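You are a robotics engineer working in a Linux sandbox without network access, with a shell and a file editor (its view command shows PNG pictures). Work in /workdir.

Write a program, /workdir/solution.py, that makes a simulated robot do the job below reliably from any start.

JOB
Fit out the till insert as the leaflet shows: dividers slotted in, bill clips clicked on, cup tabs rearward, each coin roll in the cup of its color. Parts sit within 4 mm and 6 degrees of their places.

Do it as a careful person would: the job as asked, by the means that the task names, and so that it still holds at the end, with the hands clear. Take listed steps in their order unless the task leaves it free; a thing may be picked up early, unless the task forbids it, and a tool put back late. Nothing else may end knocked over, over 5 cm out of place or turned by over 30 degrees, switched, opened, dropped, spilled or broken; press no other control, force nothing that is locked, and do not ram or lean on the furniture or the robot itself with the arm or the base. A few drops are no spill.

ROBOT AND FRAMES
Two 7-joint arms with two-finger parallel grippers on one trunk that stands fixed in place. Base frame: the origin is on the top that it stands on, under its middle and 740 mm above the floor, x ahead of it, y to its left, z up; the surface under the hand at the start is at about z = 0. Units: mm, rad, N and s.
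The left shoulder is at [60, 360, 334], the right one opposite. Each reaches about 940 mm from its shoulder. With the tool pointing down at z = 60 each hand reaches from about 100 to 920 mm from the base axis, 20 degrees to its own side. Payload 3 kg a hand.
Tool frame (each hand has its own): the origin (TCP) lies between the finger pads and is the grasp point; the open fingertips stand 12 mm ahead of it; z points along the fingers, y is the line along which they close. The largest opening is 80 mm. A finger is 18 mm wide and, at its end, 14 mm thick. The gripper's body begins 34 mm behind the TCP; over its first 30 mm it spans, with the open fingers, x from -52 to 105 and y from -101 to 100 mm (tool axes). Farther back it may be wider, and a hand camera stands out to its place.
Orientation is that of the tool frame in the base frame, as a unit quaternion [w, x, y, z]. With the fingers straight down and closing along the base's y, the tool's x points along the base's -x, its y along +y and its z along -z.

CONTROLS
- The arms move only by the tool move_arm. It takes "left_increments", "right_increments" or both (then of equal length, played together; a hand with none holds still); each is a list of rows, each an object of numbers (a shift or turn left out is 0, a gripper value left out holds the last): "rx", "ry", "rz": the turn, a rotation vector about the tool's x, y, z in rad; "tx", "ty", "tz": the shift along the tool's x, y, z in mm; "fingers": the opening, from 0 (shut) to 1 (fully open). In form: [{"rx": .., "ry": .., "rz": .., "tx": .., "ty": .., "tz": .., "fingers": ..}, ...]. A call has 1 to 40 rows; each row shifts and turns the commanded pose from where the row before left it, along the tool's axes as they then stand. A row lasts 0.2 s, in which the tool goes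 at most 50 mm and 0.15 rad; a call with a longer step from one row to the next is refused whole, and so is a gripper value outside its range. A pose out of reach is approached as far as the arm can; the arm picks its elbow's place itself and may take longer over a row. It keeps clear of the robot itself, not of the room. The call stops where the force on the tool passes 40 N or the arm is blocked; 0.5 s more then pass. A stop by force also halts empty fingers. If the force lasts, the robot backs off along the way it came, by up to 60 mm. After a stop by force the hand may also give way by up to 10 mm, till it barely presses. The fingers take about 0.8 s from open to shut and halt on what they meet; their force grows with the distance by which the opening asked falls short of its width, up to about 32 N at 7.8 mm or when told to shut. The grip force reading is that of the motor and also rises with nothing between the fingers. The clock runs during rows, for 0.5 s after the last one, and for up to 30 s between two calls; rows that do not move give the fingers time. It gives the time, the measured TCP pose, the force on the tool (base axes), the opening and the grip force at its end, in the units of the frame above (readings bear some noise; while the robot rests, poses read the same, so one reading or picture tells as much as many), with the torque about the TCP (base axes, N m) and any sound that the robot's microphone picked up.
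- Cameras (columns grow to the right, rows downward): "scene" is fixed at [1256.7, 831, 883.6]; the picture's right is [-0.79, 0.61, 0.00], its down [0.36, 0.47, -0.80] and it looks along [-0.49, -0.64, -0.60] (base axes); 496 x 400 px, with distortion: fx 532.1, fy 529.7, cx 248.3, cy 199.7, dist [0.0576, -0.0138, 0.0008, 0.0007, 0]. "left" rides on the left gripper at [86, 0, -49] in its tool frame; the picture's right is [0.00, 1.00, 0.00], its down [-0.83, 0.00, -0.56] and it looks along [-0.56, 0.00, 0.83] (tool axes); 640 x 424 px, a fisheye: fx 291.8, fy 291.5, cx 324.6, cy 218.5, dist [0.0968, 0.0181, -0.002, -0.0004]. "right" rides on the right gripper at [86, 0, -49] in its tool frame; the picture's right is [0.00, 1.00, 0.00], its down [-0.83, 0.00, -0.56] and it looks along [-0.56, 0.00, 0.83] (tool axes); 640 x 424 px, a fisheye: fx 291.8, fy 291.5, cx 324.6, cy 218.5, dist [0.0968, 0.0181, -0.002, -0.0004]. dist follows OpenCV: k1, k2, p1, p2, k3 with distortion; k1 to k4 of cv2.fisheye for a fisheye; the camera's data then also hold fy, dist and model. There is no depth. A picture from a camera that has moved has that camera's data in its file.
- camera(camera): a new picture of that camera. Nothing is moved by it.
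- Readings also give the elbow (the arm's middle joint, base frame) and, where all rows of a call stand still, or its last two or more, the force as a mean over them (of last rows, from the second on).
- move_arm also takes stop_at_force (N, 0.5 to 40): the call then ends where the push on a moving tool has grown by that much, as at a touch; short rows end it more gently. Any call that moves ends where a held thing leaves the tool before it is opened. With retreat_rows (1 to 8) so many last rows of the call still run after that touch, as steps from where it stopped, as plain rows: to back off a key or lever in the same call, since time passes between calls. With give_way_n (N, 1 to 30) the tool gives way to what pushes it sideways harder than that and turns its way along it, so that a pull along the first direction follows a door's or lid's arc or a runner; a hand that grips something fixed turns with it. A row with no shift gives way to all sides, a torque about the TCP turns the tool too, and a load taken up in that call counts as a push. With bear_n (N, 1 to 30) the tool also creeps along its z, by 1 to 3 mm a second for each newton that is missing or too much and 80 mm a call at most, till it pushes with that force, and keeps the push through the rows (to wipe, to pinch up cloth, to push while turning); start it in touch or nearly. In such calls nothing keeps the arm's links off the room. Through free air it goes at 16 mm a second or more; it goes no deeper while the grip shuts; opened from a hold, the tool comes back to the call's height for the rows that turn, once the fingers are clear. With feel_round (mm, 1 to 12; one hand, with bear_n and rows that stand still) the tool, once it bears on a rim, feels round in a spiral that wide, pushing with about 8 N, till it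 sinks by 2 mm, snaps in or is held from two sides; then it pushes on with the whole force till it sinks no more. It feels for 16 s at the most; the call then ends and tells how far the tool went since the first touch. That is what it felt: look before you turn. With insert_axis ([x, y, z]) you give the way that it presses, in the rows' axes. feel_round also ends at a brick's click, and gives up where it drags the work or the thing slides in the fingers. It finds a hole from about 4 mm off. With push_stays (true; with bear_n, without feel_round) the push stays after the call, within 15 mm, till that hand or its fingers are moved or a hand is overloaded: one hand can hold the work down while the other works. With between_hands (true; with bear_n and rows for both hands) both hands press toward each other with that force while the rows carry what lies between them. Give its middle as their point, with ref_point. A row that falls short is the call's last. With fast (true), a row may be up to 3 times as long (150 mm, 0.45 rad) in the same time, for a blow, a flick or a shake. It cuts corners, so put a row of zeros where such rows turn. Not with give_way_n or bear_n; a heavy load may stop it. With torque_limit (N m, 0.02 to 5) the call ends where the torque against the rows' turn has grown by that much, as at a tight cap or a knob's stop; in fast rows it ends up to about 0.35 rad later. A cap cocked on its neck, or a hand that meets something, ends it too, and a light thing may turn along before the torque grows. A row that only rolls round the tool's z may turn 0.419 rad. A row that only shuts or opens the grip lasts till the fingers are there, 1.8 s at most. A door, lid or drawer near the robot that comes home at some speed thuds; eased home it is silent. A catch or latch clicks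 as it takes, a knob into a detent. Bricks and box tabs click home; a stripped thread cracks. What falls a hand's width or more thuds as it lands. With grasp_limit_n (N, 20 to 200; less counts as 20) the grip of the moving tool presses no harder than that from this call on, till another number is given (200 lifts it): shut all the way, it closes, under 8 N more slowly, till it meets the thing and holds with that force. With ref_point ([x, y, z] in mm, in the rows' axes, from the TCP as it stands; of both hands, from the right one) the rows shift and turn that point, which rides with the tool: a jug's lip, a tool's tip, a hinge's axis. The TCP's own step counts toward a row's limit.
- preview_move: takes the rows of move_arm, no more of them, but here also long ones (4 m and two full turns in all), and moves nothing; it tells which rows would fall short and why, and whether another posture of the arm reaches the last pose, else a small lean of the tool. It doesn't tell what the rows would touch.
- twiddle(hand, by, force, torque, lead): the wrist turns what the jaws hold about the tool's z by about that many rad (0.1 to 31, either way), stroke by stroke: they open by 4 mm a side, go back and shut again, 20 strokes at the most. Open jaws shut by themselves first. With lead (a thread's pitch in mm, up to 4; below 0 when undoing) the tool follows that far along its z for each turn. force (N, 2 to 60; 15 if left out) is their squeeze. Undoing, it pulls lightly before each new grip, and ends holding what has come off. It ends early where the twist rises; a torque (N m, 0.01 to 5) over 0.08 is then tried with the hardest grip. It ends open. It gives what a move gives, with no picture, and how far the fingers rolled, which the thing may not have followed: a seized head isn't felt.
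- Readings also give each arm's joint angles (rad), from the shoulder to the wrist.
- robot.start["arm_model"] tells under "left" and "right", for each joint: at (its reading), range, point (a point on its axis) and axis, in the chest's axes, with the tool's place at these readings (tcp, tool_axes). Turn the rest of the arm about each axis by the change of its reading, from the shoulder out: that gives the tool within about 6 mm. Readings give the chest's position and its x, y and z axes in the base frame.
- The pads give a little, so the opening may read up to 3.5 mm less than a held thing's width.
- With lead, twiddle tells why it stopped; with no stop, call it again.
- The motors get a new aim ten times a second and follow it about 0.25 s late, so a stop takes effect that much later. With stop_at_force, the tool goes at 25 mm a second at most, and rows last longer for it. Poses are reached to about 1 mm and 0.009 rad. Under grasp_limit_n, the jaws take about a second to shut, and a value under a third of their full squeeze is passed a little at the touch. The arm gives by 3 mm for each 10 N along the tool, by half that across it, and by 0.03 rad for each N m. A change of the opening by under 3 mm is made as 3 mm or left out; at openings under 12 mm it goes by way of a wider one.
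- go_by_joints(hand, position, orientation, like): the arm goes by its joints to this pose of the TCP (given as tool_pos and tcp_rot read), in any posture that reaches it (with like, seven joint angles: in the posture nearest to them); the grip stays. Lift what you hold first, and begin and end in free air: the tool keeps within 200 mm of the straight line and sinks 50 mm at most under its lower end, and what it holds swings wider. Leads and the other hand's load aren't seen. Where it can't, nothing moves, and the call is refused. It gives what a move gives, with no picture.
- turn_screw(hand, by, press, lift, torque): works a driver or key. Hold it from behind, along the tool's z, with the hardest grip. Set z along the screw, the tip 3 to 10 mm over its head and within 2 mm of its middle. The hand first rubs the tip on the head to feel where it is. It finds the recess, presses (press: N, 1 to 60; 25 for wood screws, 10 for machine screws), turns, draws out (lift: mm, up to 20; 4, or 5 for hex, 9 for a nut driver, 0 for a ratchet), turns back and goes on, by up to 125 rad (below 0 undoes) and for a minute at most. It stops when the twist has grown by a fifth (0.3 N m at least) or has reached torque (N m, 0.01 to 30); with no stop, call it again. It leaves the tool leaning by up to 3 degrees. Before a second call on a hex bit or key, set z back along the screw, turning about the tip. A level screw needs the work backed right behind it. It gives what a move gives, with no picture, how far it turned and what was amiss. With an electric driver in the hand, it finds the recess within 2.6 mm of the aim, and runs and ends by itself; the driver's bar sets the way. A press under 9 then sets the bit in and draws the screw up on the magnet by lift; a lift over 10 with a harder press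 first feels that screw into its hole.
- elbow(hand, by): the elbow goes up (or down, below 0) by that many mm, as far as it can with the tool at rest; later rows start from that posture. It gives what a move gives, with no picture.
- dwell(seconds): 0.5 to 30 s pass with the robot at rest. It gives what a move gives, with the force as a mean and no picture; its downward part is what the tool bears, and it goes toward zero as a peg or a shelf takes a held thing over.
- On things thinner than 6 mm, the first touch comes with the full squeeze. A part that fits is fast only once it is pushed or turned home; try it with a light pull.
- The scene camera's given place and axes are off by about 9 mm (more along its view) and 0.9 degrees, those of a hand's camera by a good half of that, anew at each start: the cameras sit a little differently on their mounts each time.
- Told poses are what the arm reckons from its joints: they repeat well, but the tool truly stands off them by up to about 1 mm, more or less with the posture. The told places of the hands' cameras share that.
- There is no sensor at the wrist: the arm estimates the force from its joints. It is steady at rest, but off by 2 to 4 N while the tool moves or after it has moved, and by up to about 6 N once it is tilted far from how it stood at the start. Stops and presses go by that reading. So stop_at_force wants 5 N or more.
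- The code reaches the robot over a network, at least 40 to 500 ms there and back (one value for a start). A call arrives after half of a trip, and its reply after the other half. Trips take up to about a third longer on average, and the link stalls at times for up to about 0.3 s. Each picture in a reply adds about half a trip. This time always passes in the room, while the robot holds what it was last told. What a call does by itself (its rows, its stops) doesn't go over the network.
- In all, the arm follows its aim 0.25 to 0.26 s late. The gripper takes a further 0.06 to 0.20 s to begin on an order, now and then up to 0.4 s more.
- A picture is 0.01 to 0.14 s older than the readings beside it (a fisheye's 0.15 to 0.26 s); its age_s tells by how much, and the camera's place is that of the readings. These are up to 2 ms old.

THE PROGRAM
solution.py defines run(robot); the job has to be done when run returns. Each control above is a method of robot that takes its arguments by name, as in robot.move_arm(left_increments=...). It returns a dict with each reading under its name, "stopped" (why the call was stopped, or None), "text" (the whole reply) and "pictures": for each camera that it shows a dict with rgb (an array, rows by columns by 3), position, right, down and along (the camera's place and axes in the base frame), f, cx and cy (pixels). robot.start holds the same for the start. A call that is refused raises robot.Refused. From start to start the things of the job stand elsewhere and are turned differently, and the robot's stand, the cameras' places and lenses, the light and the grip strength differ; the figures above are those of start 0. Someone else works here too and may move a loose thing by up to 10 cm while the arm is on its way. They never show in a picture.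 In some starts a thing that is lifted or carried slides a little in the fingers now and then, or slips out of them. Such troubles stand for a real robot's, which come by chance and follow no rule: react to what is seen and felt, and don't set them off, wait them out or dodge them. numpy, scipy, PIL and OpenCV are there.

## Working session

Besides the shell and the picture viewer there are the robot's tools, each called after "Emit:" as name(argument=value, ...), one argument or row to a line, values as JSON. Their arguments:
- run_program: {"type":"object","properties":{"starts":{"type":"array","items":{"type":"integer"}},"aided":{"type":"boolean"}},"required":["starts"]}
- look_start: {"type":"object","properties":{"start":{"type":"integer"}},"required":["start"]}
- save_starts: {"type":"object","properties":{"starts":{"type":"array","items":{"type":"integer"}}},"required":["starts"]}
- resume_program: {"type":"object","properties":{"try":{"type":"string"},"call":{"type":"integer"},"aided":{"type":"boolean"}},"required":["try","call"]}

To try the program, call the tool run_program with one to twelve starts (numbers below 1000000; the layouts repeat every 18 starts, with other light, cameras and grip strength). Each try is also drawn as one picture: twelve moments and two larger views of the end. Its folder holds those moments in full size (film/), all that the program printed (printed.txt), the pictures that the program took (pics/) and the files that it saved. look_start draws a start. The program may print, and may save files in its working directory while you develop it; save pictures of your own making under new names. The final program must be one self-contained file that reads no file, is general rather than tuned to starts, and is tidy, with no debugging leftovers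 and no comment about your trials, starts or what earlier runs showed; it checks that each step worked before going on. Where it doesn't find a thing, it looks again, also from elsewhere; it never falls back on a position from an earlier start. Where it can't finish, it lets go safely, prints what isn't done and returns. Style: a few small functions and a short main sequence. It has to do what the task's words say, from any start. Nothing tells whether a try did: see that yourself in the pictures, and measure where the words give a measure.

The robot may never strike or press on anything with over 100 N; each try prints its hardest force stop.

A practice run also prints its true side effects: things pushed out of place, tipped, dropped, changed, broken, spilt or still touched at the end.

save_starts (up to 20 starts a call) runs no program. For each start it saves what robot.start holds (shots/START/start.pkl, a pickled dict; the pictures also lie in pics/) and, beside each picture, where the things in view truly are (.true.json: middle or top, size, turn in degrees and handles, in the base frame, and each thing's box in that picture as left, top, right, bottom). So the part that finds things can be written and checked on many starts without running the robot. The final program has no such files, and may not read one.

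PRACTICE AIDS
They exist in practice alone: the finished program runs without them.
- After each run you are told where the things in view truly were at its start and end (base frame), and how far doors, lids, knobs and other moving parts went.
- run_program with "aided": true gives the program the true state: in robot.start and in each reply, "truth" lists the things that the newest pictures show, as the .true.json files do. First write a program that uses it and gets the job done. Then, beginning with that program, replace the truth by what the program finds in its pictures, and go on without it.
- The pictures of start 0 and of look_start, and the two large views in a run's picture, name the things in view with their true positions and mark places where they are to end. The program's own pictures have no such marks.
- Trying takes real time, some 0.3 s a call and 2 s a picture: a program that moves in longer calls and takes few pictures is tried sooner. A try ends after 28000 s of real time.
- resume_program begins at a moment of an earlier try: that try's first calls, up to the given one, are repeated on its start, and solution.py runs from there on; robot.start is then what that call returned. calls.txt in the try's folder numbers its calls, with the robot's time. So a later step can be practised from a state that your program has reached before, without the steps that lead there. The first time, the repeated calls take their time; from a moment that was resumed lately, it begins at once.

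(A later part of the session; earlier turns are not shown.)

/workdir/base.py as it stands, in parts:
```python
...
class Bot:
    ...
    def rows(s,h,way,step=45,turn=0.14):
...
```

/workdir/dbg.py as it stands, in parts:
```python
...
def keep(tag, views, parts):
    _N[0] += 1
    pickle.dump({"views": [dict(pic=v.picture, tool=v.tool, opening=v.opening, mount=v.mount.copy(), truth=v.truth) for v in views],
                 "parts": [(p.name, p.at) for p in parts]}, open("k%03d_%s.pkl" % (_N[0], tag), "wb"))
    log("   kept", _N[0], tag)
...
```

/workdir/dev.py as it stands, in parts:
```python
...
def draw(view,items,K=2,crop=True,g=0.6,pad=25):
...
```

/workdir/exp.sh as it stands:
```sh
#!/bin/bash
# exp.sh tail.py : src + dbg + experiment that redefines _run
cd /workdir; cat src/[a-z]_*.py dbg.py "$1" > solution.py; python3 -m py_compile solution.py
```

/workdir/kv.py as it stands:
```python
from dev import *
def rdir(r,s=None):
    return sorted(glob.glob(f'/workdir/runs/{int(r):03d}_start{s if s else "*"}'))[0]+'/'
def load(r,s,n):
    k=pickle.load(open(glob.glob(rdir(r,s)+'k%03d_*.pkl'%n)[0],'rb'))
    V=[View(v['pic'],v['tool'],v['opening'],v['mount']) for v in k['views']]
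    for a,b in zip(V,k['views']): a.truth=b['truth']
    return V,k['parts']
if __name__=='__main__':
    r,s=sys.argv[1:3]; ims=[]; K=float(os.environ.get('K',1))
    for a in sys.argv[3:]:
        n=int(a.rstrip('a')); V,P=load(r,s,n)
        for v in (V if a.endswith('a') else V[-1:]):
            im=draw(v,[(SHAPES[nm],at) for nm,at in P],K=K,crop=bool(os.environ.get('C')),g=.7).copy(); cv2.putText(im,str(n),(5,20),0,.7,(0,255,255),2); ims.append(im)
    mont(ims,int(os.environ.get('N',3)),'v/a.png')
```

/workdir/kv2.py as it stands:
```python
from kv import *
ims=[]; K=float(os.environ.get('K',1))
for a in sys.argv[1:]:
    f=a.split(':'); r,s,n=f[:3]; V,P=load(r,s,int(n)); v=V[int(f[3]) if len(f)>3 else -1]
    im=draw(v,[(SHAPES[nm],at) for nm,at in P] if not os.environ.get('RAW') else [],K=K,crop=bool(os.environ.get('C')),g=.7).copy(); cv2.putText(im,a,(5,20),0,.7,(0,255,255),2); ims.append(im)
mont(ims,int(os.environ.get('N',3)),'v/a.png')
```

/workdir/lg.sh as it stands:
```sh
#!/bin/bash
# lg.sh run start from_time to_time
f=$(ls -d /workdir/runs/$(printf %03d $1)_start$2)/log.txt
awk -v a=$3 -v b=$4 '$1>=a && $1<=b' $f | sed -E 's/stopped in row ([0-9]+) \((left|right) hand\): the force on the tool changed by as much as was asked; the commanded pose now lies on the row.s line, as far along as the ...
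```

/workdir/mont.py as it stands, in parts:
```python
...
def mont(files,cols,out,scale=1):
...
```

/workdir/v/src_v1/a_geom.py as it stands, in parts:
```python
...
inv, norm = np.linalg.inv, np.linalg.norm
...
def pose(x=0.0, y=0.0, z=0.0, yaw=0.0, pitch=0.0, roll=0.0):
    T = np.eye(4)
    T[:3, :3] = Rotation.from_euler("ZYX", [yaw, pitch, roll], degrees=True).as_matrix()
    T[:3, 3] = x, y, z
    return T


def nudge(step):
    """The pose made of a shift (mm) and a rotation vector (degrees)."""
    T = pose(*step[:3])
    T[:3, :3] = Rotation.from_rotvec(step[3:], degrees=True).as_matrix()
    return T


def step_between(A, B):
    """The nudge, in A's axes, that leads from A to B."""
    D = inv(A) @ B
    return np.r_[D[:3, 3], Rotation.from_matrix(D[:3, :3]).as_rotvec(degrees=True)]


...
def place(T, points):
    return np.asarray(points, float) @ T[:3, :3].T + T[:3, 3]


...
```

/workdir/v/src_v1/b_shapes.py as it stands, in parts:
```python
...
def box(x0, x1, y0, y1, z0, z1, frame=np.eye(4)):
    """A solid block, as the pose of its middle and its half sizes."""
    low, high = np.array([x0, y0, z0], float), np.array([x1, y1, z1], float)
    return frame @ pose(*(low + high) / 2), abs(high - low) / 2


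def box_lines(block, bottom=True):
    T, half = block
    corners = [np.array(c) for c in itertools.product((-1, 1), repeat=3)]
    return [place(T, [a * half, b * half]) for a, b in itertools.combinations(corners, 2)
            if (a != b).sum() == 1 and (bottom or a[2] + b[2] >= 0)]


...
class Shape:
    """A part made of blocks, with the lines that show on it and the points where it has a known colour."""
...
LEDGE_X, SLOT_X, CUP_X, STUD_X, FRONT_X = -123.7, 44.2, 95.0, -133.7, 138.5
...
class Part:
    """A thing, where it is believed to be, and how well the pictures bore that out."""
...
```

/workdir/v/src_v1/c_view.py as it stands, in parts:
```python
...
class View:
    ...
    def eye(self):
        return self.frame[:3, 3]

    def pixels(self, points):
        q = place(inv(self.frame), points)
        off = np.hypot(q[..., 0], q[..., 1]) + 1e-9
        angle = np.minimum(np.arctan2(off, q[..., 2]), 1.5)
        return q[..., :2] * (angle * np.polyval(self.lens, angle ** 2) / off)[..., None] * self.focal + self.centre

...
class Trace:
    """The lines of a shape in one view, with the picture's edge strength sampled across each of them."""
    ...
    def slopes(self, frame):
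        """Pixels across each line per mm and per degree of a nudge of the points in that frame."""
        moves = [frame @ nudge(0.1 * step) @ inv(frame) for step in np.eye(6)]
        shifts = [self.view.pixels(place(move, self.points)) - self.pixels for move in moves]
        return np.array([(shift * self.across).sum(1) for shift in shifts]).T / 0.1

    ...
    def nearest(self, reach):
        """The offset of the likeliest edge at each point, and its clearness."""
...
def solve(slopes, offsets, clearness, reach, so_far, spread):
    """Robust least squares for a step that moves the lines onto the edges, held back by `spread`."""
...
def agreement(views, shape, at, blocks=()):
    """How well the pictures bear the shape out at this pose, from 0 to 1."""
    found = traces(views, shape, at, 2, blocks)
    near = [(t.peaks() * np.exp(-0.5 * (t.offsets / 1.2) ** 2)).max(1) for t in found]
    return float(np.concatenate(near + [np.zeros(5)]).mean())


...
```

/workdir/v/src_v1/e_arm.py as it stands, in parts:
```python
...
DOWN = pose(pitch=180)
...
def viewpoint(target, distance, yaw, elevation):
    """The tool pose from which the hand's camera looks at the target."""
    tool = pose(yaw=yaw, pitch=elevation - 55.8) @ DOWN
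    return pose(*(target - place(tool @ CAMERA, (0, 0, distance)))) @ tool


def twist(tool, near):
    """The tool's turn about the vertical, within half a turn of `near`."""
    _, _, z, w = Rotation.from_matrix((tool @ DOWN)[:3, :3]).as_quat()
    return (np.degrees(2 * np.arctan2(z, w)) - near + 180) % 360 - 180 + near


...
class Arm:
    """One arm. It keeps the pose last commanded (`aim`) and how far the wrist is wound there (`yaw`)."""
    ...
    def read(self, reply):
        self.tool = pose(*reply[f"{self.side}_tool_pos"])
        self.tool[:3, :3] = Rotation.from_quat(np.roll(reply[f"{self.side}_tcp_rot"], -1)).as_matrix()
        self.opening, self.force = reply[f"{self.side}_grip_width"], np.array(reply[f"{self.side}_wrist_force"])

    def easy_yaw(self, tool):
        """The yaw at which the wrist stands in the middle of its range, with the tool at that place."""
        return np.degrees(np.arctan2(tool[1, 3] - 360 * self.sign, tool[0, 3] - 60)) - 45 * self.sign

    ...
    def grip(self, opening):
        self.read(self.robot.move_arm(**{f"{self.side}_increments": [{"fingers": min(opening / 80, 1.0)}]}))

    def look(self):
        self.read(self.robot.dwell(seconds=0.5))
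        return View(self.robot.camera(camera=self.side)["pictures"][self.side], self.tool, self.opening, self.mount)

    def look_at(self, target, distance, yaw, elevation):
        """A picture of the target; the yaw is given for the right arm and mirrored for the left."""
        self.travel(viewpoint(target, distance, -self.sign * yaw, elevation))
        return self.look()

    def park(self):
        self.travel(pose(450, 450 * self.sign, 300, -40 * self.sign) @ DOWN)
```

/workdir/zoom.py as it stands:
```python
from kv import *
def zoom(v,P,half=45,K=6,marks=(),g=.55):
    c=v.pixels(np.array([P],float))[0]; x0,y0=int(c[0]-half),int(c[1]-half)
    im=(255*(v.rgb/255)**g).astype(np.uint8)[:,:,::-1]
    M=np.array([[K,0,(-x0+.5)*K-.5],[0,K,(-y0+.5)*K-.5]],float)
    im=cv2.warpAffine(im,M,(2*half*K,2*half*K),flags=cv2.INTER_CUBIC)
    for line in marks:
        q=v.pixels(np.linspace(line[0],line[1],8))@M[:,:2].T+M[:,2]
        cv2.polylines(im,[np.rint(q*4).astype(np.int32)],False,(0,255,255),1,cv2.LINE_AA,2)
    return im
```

View /workdir/v/a.png

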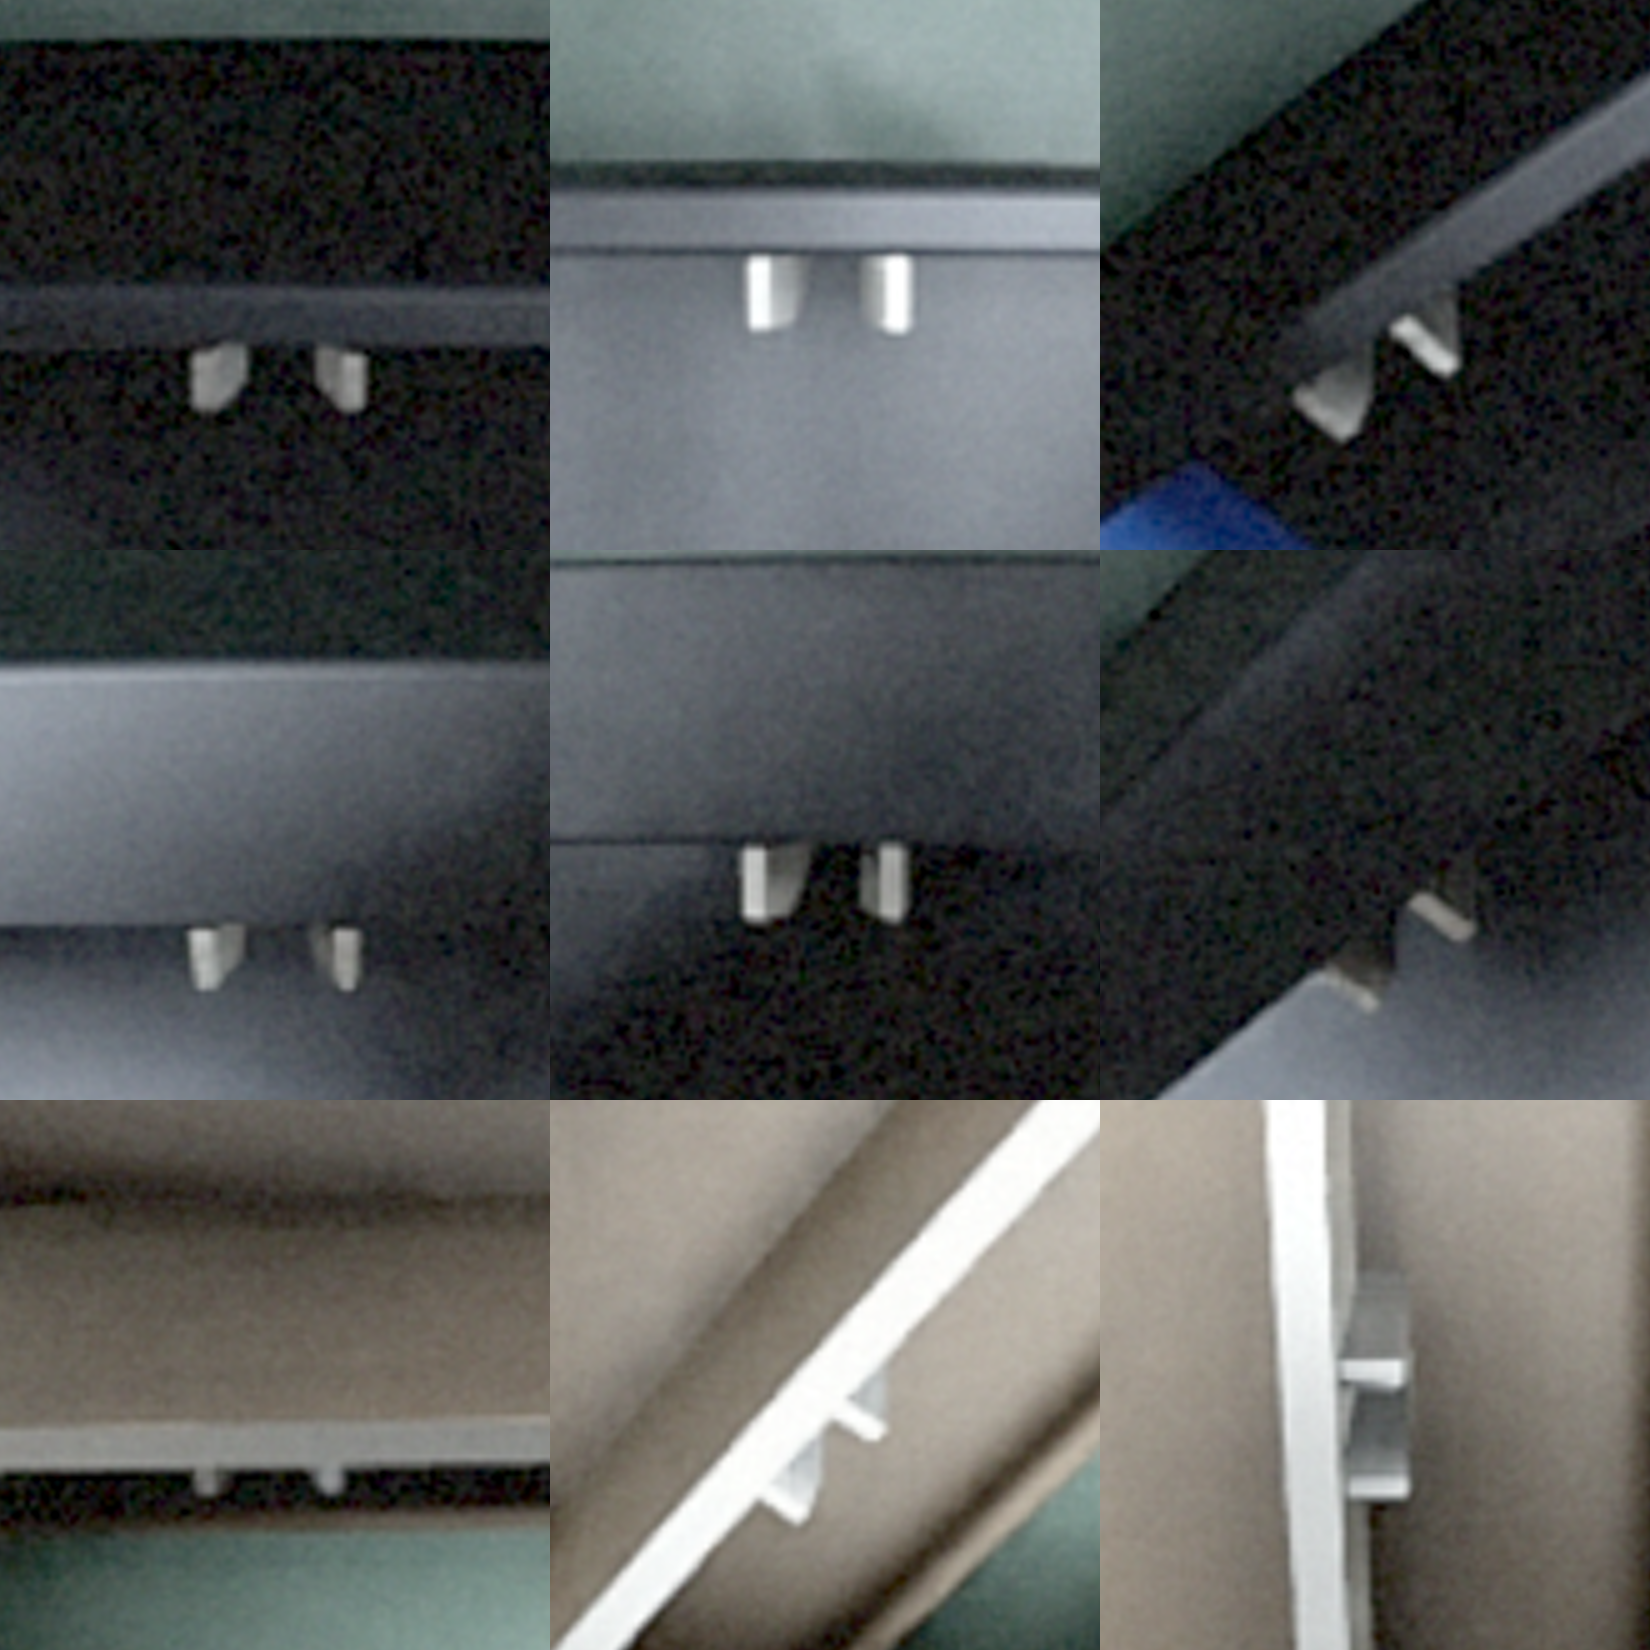

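```bash
cd /workdir
W=330 ./lg.sh 9 35 500 900 | grep -B3 -A3 "TROUBLE" | grep -v refit | head -50; python3 - <<'E'
import pickle,glob,numpy as np
f=glob.glob('/workdir/shots/*/start.pkl')[0]; s=pickle.load(open(f,'rb'))
print(s.keys())
for side in ('left','right'):
    m=s['arm_model'][side]
    print(side, m if isinstance(m,dict) else m)
E
```

```text
 642 c354 closed grey cup 4.20 [-0.5 -0.4 0.2 0.1 0.5 0.1] [0.0 -0.3 1.9]
 648 c356 .. move_arm None right hand out of reach, approached as far as the arm can: row 14 (row 14: joint 1 at its end (1 is at the shoulder); short by 27.0 mm and 0.105 rad)
 648 c356 TROUBLE the right hand did not get where it should
 656 c361 truth dollar cup [604.0, 86.0, 66.0] 73.00 41
 663 c367 survey grey cup (0.34 <428.9 -51.5 5.7 | 0.5 -1.3 -0.3>) (0.25 <493.0 -49.6 4.8 | 0.9 -0.7 -0.1>) #56
 663 c367 TROUBLE no grey cup in sight
 678 c378 survey grey cup (0.34 <428.9 -51.1 5.6 | 0.4 -1.4 -0.1>) (0.26 <425.6 37.4 3.9 | -173.7 0.5 -0.9>) #57
 678 c378 grasp blue roll 5.93 <469.1 -147.7 15.3 | 179.5 0.3 0.0> <0.0 0.0 8.0 | 180.0 0.0 180.0> (38.00 22.00 True)
--
 822 c464 closed grey roll 27.10 [0.6 -0.1 0.2 0.2 -0.3 0.1] [-1.6 1.0 2.3]
 824 c465 .. move_arm None stops so far: 3, the hardest at 46 N
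 827 c466 .. move_arm None right hand out of reach, approached as far as the arm can: row 11 (row 11: joint 1 at its end (1 is at the shoulder); short by 18.0 mm and 0.0 rad) / stops so far: 3, the hardest at 46 N
 827 c466 TROUBLE the right hand did not get where it should
 828 c467 .. move_arm None stops so far: 3, the hardest at 46 N
 830 c468 .. move_arm None stops so far: 3, the hardest at 46 N
 832 c469 .. move_arm None stops so far: 3, the hardest at 46 N
--
 840 c475 .. move_arm None stops so far: 3, the hardest at 46 N
 841 c476 .. dwell None stops so far: 3, the hardest at 46 N
 841 c477 survey grey roll (0.06 <442.3 48.7 17.2 | 167.9 1.3 0.0>) (0.06 <440.1 -26.4 19.0 | 175.6 1.7 0.0>) #75
 841 c477 TROUBLE no grey roll in sight
 844 c478 .. move_arm None stops so far: 3, the hardest at 46 N
 845 c479 .. move_arm None stops so far: 3, the hardest at 46 N
 847 c480 .. move_arm None stops so far: 3, the hardest at 46 N
dict_keys(['stopped', 'text', 'time', 'left_tool_pos', 'left_tcp_rot', 'left_wrist_force', 'left_torque', 'left_grip_width', 'left_grip_force', 'left_joint angles', 'left_elbow', 'right_tool_pos', 'right_tcp_rot', 'right_wrist_force', 'right_torque', 'right_grip_width', 'right_grip_force', 'right_joint angles', 'right_elbow', 'chest position', 'chest axes', 'pictures', 'arm_model'])
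left {'at': [0.1885, -0.1775, 0.11851, 2.31012, 0.02548, 1.00723, 0.29339], 'range': [[-2.86234, 2.86234], [-1.72788, 1.72788], [-2.86234, 2.86234], [0.10472, 3.03687], [-2.86234, 2.86234], [-0.57596, 3.12414], [-3.64774, 2.07694]], 'point': [[60.0, 360.0, 0.0], [60.0, 360.0, 0.0], [5.2, 370.5, 311.1], [82.6, 345.8, 325.5], [435.1, 237.7, 190.4], [435.1, 237.7, 190.4], [519.5, 212.3, 83.5]], 'axis': [[0.0, 0.0, -1.0], [0.1873, 0.9823, 0.0], [0.1735, -0.0331, -0.9843], [0.3003, 0.9536, 0.0209], [-0.81, 0.2434, 0.5336], [0.2874, 0.9578, -0.0006], [-0.0005, 0.0008, 1.0]], 'slides': [False, False, False, False, False, False, False], 'tcp': [519.5, 212.2, -16.5], 'tool_axes': [[-1.0, -0.0018, -0.0005], [-0.0018, 1.0, -0.0008], [0.0005, -0.0008, -1.0]]}
right {'at': [0.19949, -0.13073, 0.23894, 2.2712, 0.03648, 0.99693, 0.41626], 'range': [[-2.86234, 2.86234], [-1.72788, 1.72788], [-2.86234, 2.86234], [0.10472, 3.03687], [-2.86234, 2.86234], [-0.57596, 3.12414], [-3.64774, 2.07694]], 'point': [[60.0, -360.0, 0.0], [60.0, -360.0, 0.0], [19.6, -368.2, 313.3], [93.6, -333.3, 323.8], [428.4, -181.9, 184.9], [428.4, -181.9, 184.9], [508.9, -146.2, 78.0]], 'axis': [[0.0, 0.0, 1.0], [-0.1981, 0.9802, 0.0], [-0.1279, -0.0258, 0.9915], [-0.4225, 0.9058, -0.0309], [0.7684, 0.34, -0.5421], [-0.4047, 0.9144, -0.0002], [0.0008, 0.0002, -1.0]], 'slides': [False, False, False, False, False, False, False], 'tcp': [509.0, -146.2, -22.0], 'tool_axes': [[-1.0, -0.0004, -0.0008], [-0.0004, 1.0, 0.0002], [0.0008, 0.0002, -1.0]]}
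```

```bash
cd /workdir; cat > e4.py <<'E'
def _run(robot):
    L=Arm(robot,'left'); L.mount[:]=nudge(np.array([4.863, 4.164, 3.164, -0.485, -0.039, 0.095]))
    R=Arm(robot,'right'); R.mount[:]=nudge(np.array([0.286, 2.632, -3.913, -0.013, 0.849, -0.246]))
    I=pose(526.46,-49.85,0,-0.13)
    def go(arm,T):
        az=np.arctan2(T[1,3]-360*arm.sign,T[0,3]-60); yaw=np.radians(twist(T,arm.easy_yaw(T)))
        like=[-arm.sign*az,0.2,0,2.2,0,0.8,arm.sign*(yaw-az)]
        t0=_T[0]
        try: r=robot.go_by_joints(hand=arm.side,position=T[:3,3].tolist(),orientation=np.roll(Rotation.from_matrix(T[:3,:3]).as_quat(),1).tolist(),like=[float(x) for x in like])
        except robot.Refused as e: print('refused',e); return
        arm.read(r); arm.aim,arm.yaw=T,np.degrees(yaw)
        print('%.1f'%(_T[0]-t0), step_between(T,arm.tool), r[arm.side+'_joint angles'], r[arm.side+'_elbow'])
    V=[L.look()]
    tgt=place(I,(SLOT_X,0,60))
    for how in ((360,50,40),(330,50,30),(330,65,35),(330,125,35)):
        go(R,viewpoint(tgt,*how)); V.append(R.look())
    keep('obs',V,[Part('insert',I)])
    robot.camera(camera='scene')
    for T in (pose(600,-400,130,150)@DOWN,pose(450,-200,130,-60)@DOWN,pose(700,-250,130,20)@DOWN): go(R,T)
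E
./exp.sh e4.py
```

```text
(no output)
```

Emit:
resume_program(
  try="009_start31",
  call=74,
  aided=true,
)

```text
start 31: the program ran to its end; ended at 172 s after 18 calls; force stops 0; side effects: till cross is still touched; picture: runs/013_start31/film.png
truly, at the start (base frame, mm): till insert middle [524.0, -50.0, 22.0], turned 90.0 degrees; long divider middle [411.0, 228.0, 22.0], turned 91.0 degrees; short divider middle [571.0, 120.0, 22.0], turned -179.0 degrees; short divider middle [570.0, 160.0, 22.0], turned -179.0 degrees; nickel cup middle [610.0, -333.0, 31.0], turned -17.0 degrees; nickel roll middle [521.0, -216.0, 15.0], turned -88.0 degrees; dime cup middle [595.0, -425.0, 31.0], turned 89.0 degrees; dime roll middle [486.0, 330.0, 13.0], turned 91.0 degrees; quarter cup middle [465.0, -425.0, 31.0], turned 92.0 degrees; quarter roll middle [487.0, 270.0, 16.0], turned 91.0 degrees; dollar cup middle [465.0, -337.0, 31.0], turned 95.0 degrees; dollar roll middle [699.0, -249.0, 14.0], turned 178.0 degrees; bill clip middle [649.0, 207.0, 14.0], turned -102.0 degrees; bill clip middle [603.0, 276.0, 27.0], turned 91.0 degrees; bill clip middle [601.0, 334.0, 27.0], turned 91.0 degrees; coin cup tray middle [530.0, -340.0, 6.0], turned 90.0 degrees
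truly, at the end (base frame, mm): till insert middle [524.0, -50.0, 22.0], turned 90.0 degrees; long divider middle [569.0, -51.0, 78.0], turned 90.0 degrees; short divider middle [571.0, 120.0, 22.0], turned -179.0 degrees; short divider middle [570.0, 160.0, 22.0], turned -179.0 degrees; nickel cup middle [610.0, -333.0, 31.0], turned -17.0 degrees; nickel roll middle [521.0, -216.0, 15.0], turned -88.0 degrees; dime cup middle [595.0, -425.0, 31.0], turned 89.0 degrees; dime roll middle [486.0, 330.0, 13.0], turned 91.0 degrees; quarter cup middle [465.0, -425.0, 31.0], turned 92.0 degrees; quarter roll middle [488.0, 270.0, 17.0], turned 91.0 degrees; dollar cup middle [465.0, -337.0, 31.0], turned 95.0 degrees; dollar roll middle [699.0, -249.0, 14.0], turned 178.0 degrees; bill clip middle [649.0, 207.0, 14.0], turned -102.0 degrees; bill clip middle [603.0, 276.0, 27.0], turned 91.0 degrees; bill clip middle [601.0, 334.0, 27.0], turned 91.0 degrees; coin cup tray middle [530.0, -340.0, 6.0], turned 90.0 degrees
1.5 [-0.05  0.04 -0.33  0.11  0.38  0.11] [0.365, -0.361, 0.028, 2.707, 0.244, 0.567, -0.668] [27.0, -370.1, 659.1]
1.5 [ 0.15  0.48  0.06 -0.01 -0.1   0.13] [0.668, -0.281, -0.23, 2.834, 0.637, 0.211, -1.038] [63.0, -381.0, 660.1]
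1.3 [ 0.17 -0.62 -0.26 -0.23  0.32 -0.14] [0.682, -0.19, -0.386, 2.623, 0.424, 0.492, -1.197] [91.0, -374.9, 659.0]
2.4 [ 0.66  0.01  0.3  -0.06 -0.07  0.12] [-0.199, 0.475, 0.443, 1.717, 0.15, 1.138, -2.037] [274.1, -367.0, 580.9]
1.9 [ 0.17 -0.1  -0.5   0.08 -0.14  0.13] [-0.279, 0.307, 0.199, 2.251, -0.101, 0.593, -2.62] [230.1, -392.1, 611.1]
6.2 [-0.01 -0.58  0.2   0.    0.    0.  ] [0.386, 0.031, 0.003, 2.663, 0.002, 0.447, 1.435] [145.2, -325.0, 646.9]
2.9 [-0.03 -0.22  0.8   0.21  0.15 -0.04] [0.154, 0.559, 0.017, 1.824, -0.017, 0.761, -0.168] [293.9, -321.9, 558.1]
```

```bash
cd /workdir; RAW=1 K=1.3 N=2 python3 kv2.py 13:31:1:1 13:31:1:2 13:31:1:3 13:31:1:4
```

```text
(no output)
```

View /workdir/v/a.png

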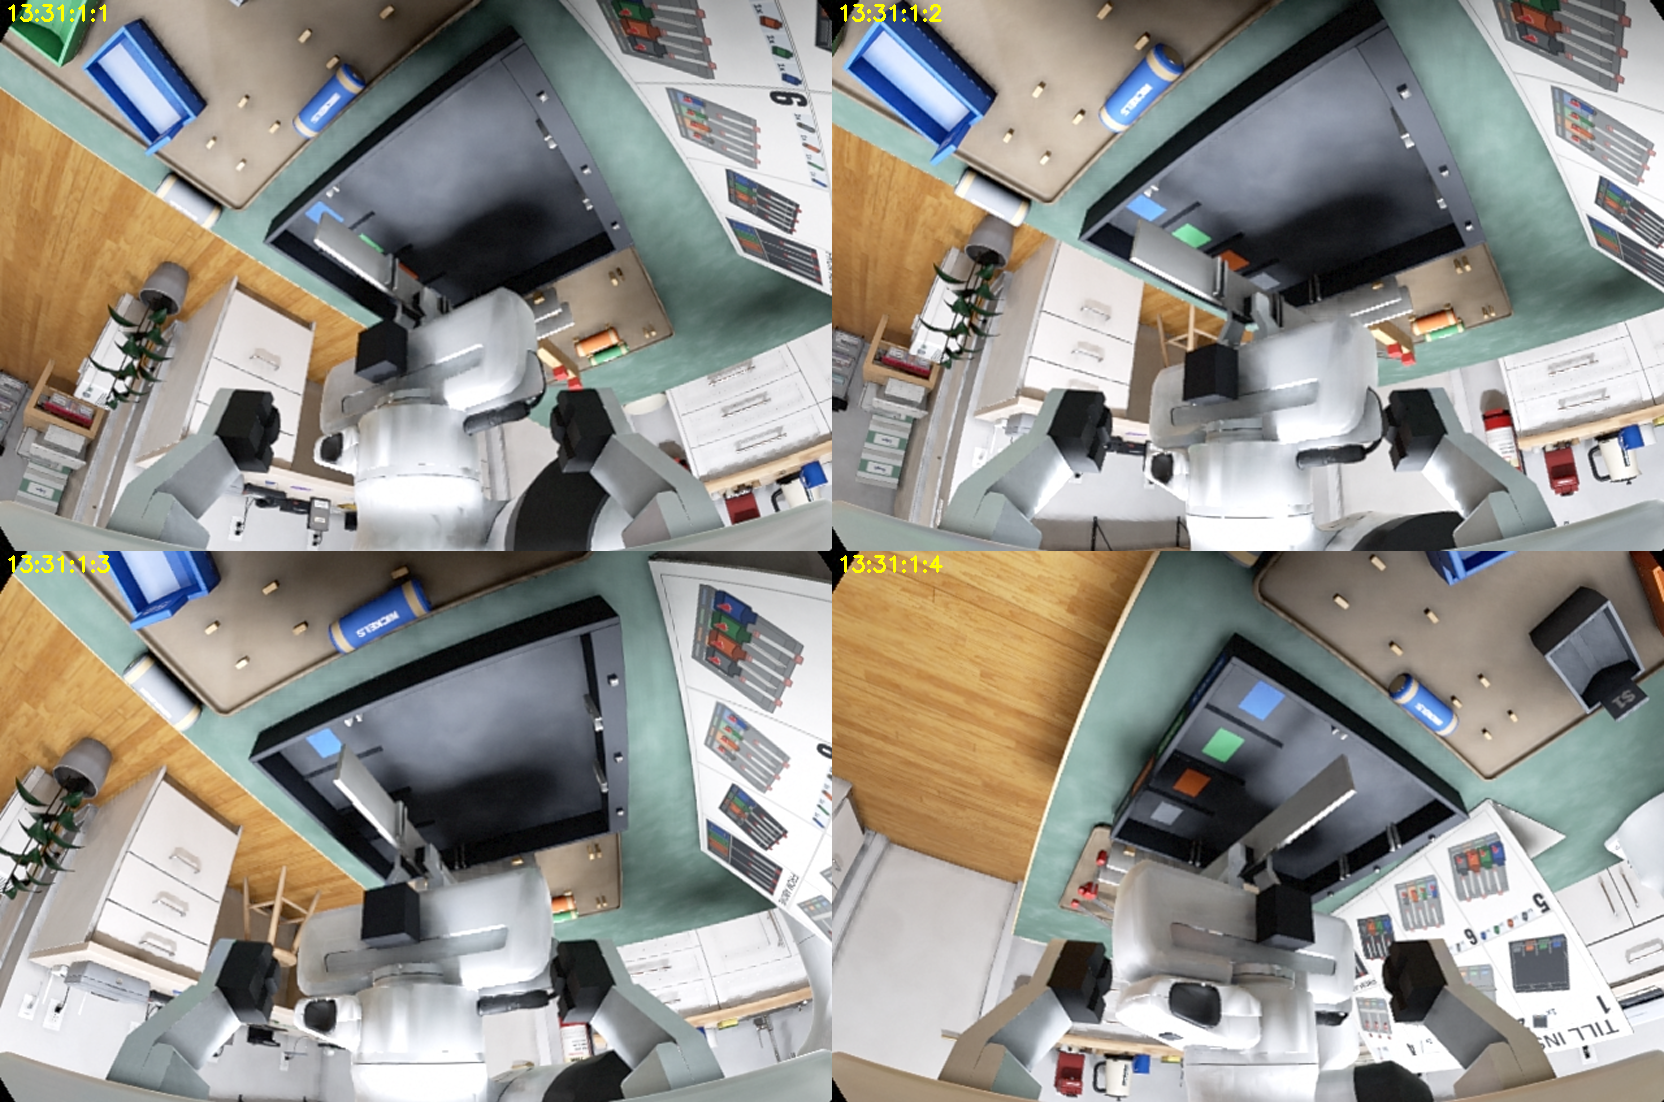

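```bash
cd /workdir; tail -2 runs/008_start20/calls.txt; python3 - <<'E'
from kv import *
for n in (6,1):
    V,P=load(8,20,n); print(step_between(np.eye(4),V[0].mount).round(3).tolist())
E
cat > e4.py <<'E'
def _run(robot):
    L=Arm(robot,'left'); L.mount[:]=nudge(np.array(ML))
    R=Arm(robot,'right'); R.mount[:]=nudge(np.array(MR))
    I=pose(542.8,70.2,0,-0.2)
    R.park(); L.grip(80); R.grip(80)
    V=[L.look_at(np.array(t),*how) for t,how in (((564,351,10),(300,0,88)),((600,260,10),(170,0,80)),((600,260,10),(170,90,45)),((500,400,10),(170,0,80)),((500,400,10),(170,90,45)),((450,351,10),(190,0,50)),((590,400,10),(190,0,50)),((460,260,10),(150,60,50)))]
    keep('ltray',V,[])
    V=[L.look_at(place(I,(0,0,20)),*how) for how in ((270,0,85),(250,-50,62),(250,70,60),(250,170,62))]
    keep('final',V,[Part('insert',I)]); L.park()
    V=[R.look_at(np.array(t),*how) for t,how in (((530,-240,10),(300,0,88)),((530,-150,10),(170,0,80)),((530,-150,10),(170,90,45)))]
    keep('rtray',V,[])
E
```

```text
406 727.4 s camera
407 732.2 s move_arm
[1.968, 3.172, -4.187, -1.056, 0.05, 0.135]
[1.175, -0.987, 7.546, -0.342, -0.239, 0.124]
```

```bash
cd /workdir; sed -i '1i ML=[1.968, 3.172, -4.187, -1.056, 0.05, 0.135]; MR=[1.175, -0.987, 7.546, -0.342, -0.239, 0.124]' e4.py; ./exp.sh e4.py
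```

```text
(no output)
```

Emit:
resume_program(
  try="008_start20",
  call=407,
  aided=true,
)

```text
start 20: the program ran to its end; ended at 830 s after 49 calls; force stops 0; side effects: none; picture: runs/014_start20/film.png
truly, at the start (base frame, mm): till insert middle [543.0, 69.0, 22.0], turned 90.0 degrees; long divider middle [447.0, 350.0, 22.0], turned 90.0 degrees; short divider middle [605.0, 239.0, 22.0], turned -180.0 degrees; short divider middle [605.0, 279.0, 22.0], turned -180.0 degrees; nickel cup middle [578.0, -213.0, 31.0], turned 104.0 degrees; nickel roll middle [470.0, -148.0, 15.0], turned 90.0 degrees; dime cup middle [582.0, -311.0, 31.0], turned 66.0 degrees; dime roll middle [524.0, 451.0, 13.0], turned 90.0 degrees; quarter cup middle [465.0, -325.0, 31.0], turned 92.0 degrees; quarter roll middle [521.0, 342.0, 16.0], turned 130.0 degrees; dollar cup middle [465.0, -237.0, 31.0], turned 95.0 degrees; dollar roll middle [600.0, -148.0, 18.0], turned 90.0 degrees; bill clip middle [640.0, 337.0, 27.0], turned 90.0 degrees; bill clip middle [640.0, 395.0, 27.0], turned 90.0 degrees; bill clip middle [639.0, 453.0, 27.0], turned 90.0 degrees; divider tray middle [564.0, 351.0, 17.0], turned 90.0 degrees
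truly, at the end (base frame, mm): till insert middle [541.0, 72.0, 22.0], turned 90.0 degrees; long divider middle [583.0, 72.0, 22.0], turned 90.0 degrees; short divider middle [500.0, 110.0, 22.0], turned 180.0 degrees; short divider middle [500.0, 33.0, 22.0], turned 180.0 degrees; nickel cup middle [636.0, -15.0, 31.0], turned 90.0 degrees; nickel roll middle [637.0, -15.0, 19.0], turned 90.0 degrees; dime cup middle [637.0, 44.0, 31.0], turned 90.0 degrees; dime roll middle [636.0, 44.0, 18.0], turned 90.0 degrees; quarter cup middle [636.0, 101.0, 31.0], turned 90.0 degrees; quarter roll middle [635.0, 101.0, 21.0], turned 90.0 degrees; dollar cup middle [637.0, 157.0, 31.0], turned 90.0 degrees; dollar roll middle [637.0, 158.0, 22.0], turned 90.0 degrees; bill clip middle [455.0, -6.0, 29.0], turned 89.0 degrees; bill clip middle [455.0, 72.0, 29.0], turned 90.0 degrees; bill clip middle [455.0, 149.0, 29.0], turned 90.0 degrees; coin cup tray middle [530.0, -240.0, 6.0], turned 90.0 degrees
```

```bash
cd /workdir; RAW=1 K=1 N=3 python3 kv2.py 14:20:1:0 14:20:1:1 14:20:1:2 14:20:1:3 14:20:1:4 14:20:1:5 14:20:2:0 14:20:2:2 14:20:3:0
```

```text
(no output)
```

View /workdir/v/a.png

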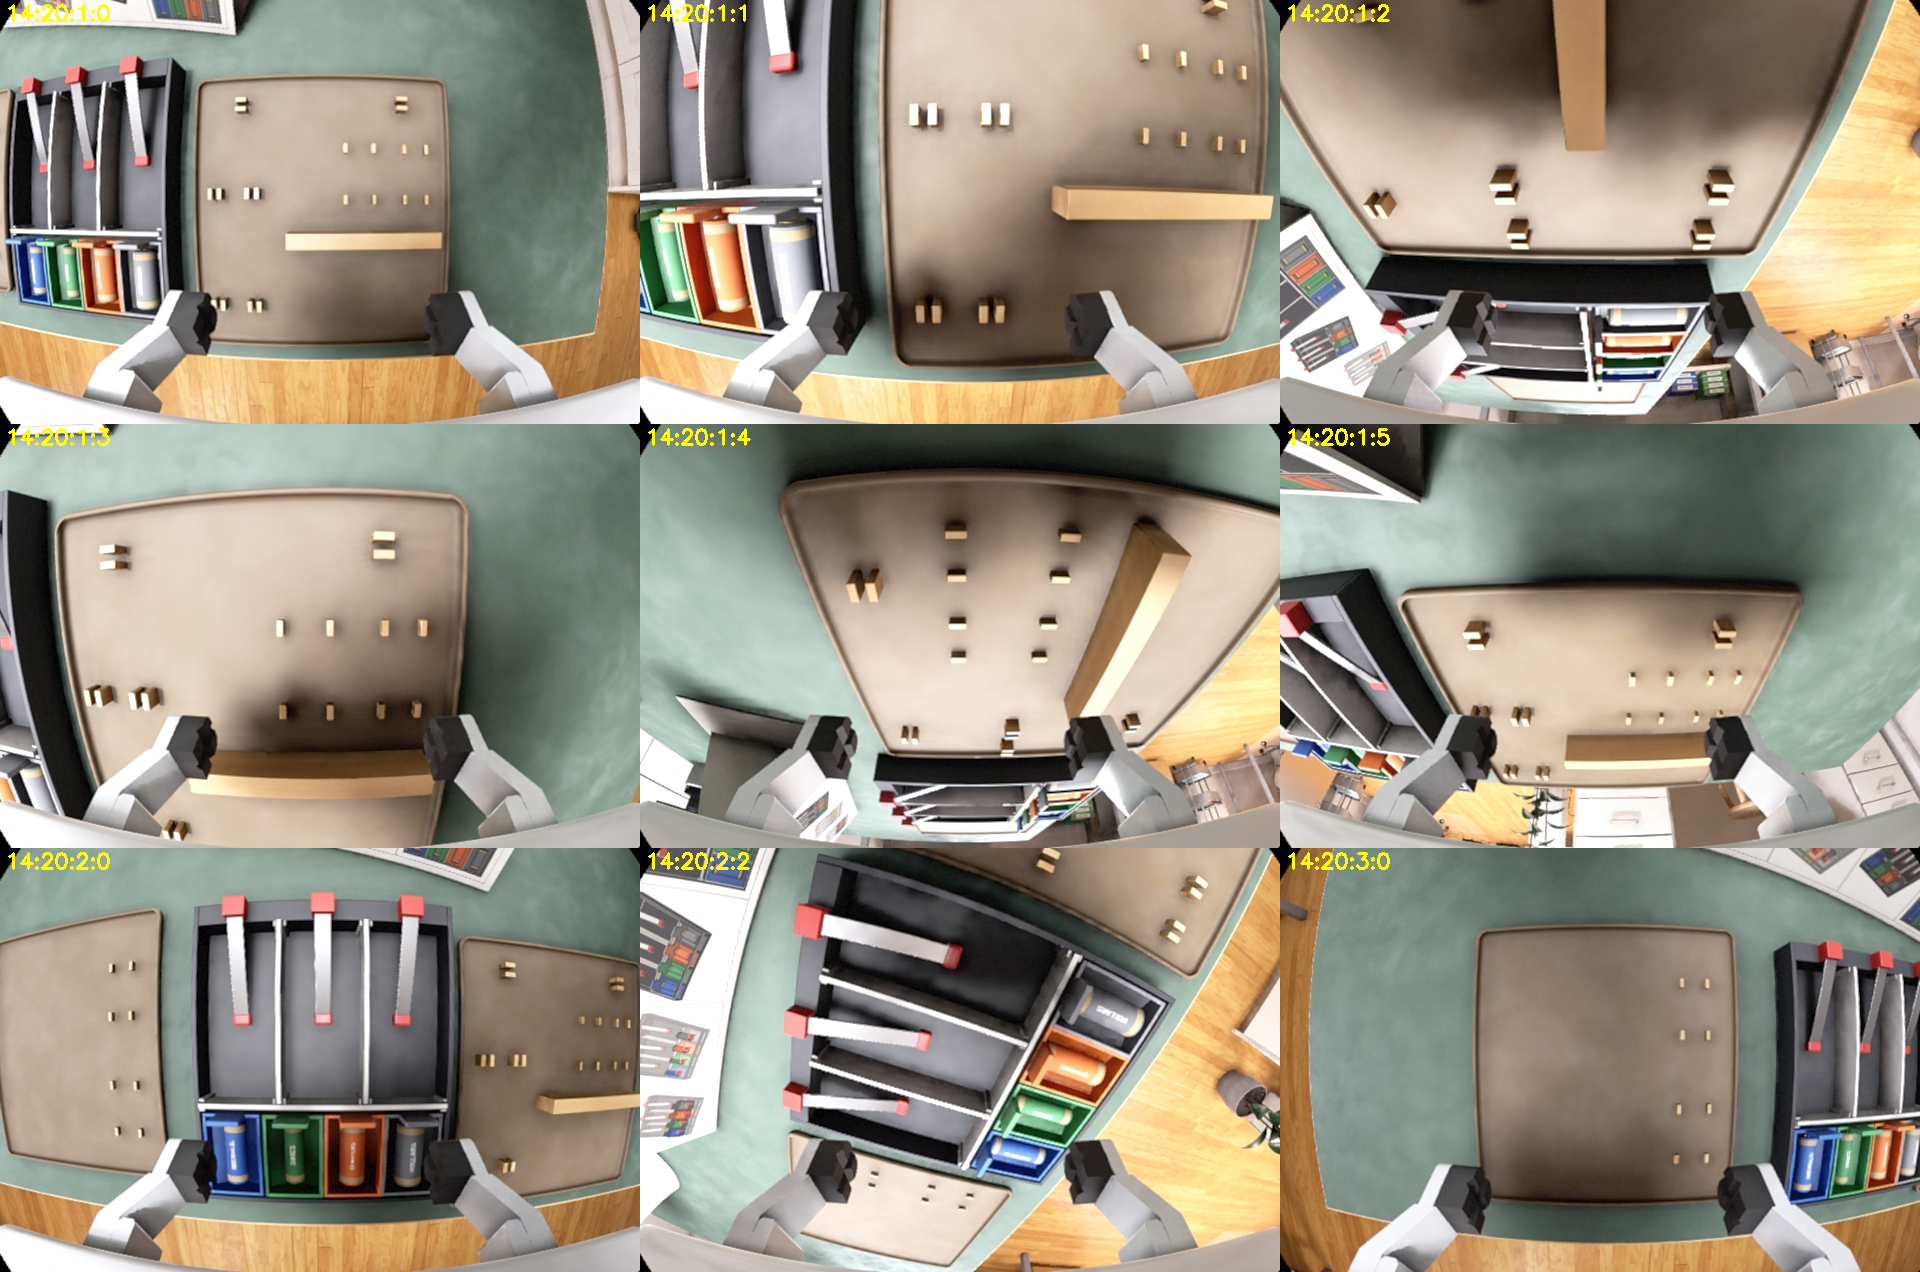

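```bash
cd /workdir; cat > pfit.py <<'E'
from kv import *
def pfit(views,make,p0,at,spread=(3,3,1,.3,.3,1),reaches=(8,6,4,3,2,2,2),sig=3):
    """make(dict)->Shape. fits params + pose"""
    keys=list(p0); p=dict(p0)
    for reach in reaches:
        sh=make(p); rows=[];offs=[];cl=[]
        D=[]
        for k in keys:
            q=dict(p); q[k]+=1e-3; s2=make(q)
            D.append((s2.points-sh.points)/1e-3 if len(s2.points)==len(sh.points) else np.zeros_like(sh.points))
        for v in views:
            t=Trace(v,sh,at,reach)
            if t.count<4: continue
            loc=place(inv(at),t.points); idx=np.array([norm(sh.points-l,axis=1).argmin() for l in loc])
            J=[((v.pixels(place(at,loc+0.1*d[idx]))-t.pixels)*t.across).sum(1)/0.1 for d in D]
            o,c=t.nearest(reach); rows.append(np.c_[t.slopes(at),np.array(J).T]); offs.append(o); cl.append(c)
        st=solve(np.concatenate(rows),np.concatenate(offs),np.concatenate(cl),reach,np.zeros(6+len(keys)),list(spread)+[sig]*len(keys))
        at=at@nudge(st[:6])
        for k,d in zip(keys,st[6:]): p[k]+=d
    return p,at,agreement(views,make(p),at)
E
python3 - <<'E'
from pfit import *
V,_=load(14,20,1)
def make(p):
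    B=[box(p['rx']-p['rw'],p['rx']+p['rw'],p['r0'],p['r1'],4,p['rz'])]
    B+=[box(p['lx']+s*p['a'],p['lx']+s*p['b'],y-p['h'],y+p['h'],4,p['z']) for s in(-1,1) for y in(-p['ly'],p['ly'])]
    B+=[box(x-p['h'],x+p['h'],y+s*p['a'],y+s*p['b'],4,p['z']) for s in(-1,1) for y in(p['s0'],p['s1']) for x in (p['x0'],p['x1'])]
    B+=[box(x-p['qh'],x+p['qh'],y-p['qw'],y+p['qw'],4,p['qz']) for x in(p['qx0'],p['qx1']) for y in(p['q0'],p['q1'],p['q2'],p['q3'])]
    L=sum((box_lines(b,False) for b in B),[])
    X,Y=p['X'],p['Y']
    for e in (0,p['t']): L+=[np.array([[s*(X-e),-130,p['Z']],[s*(X-e),130,p['Z']]]) for s in(-1,1)]+[np.array([[-120,s*(Y-e),p['Z']],[120,s*(Y-e),p['Z']]]) for s in(-1,1)]
    return Shape(B,L,3.3,[])
p0=dict(rx=28,rw=8,r0=-34,r1=122,rz=35,lx=-114.5,a=2.5,b=7.5,h=5,z=22,ly=90,s0=-112,s1=-72,x0=-19,x1=101,qh=4,qw=2,qz=14,qx0=-65,qx1=-15,q0=25,q1=55,q2=88,q3=112,X=140,Y=150,Z=11,t=3)
at=pose(564.5,352.5,0,0)
ims=[draw(V[i],[(make(p0),at)],K=1.4,crop=False) for i in (0,1,3,4)]; mont(ims,2,'v/a.png')
p,at,s=pfit(V,make,p0,at); print({k:round(v,1) for k,v in p.items()},step_between(np.eye(4),at),s)
ims=[draw(V[i],[(make(p),at)],K=1.4,crop=False) for i in (0,1,3,4)]; mont(ims,2,'v/a.png')
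E
```

```text
{'rx': np.float64(29.0), 'rw': np.float64(8.0), 'r0': np.float64(-29.6), 'r1': np.float64(124.5), 'rz': np.float64(35.2), 'lx': np.float64(-114.4), 'a': np.float64(2.5), 'b': np.float64(7.5), 'h': np.float64(5.9), 'z': np.float64(19.7), 'ly': np.float64(90.2), 's0': np.float64(-106.7), 's1': np.float64(-66.8), 'x0': np.float64(-19.4), 'x1': np.float64(100.5), 'qh': np.float64(4.9), 'qw': np.float64(2.1), 'qz': np.float64(12.5), 'qx0': np.float64(-66.5), 'qx1': np.float64(-12.6), 'q0': np.float64(30.0), 'q1': np.float64(60.2), 'q2': np.float64(93.4), 'q3': np.float64(117.4), 'X': np.float64(145.3), 'Y': np.float64(147.4), 'Z': np.float64(7.3), 't': np.float64(0.0)} [563.93 348.31  -0.82   0.09  -0.35   0.19] 0.6873749629966148
```

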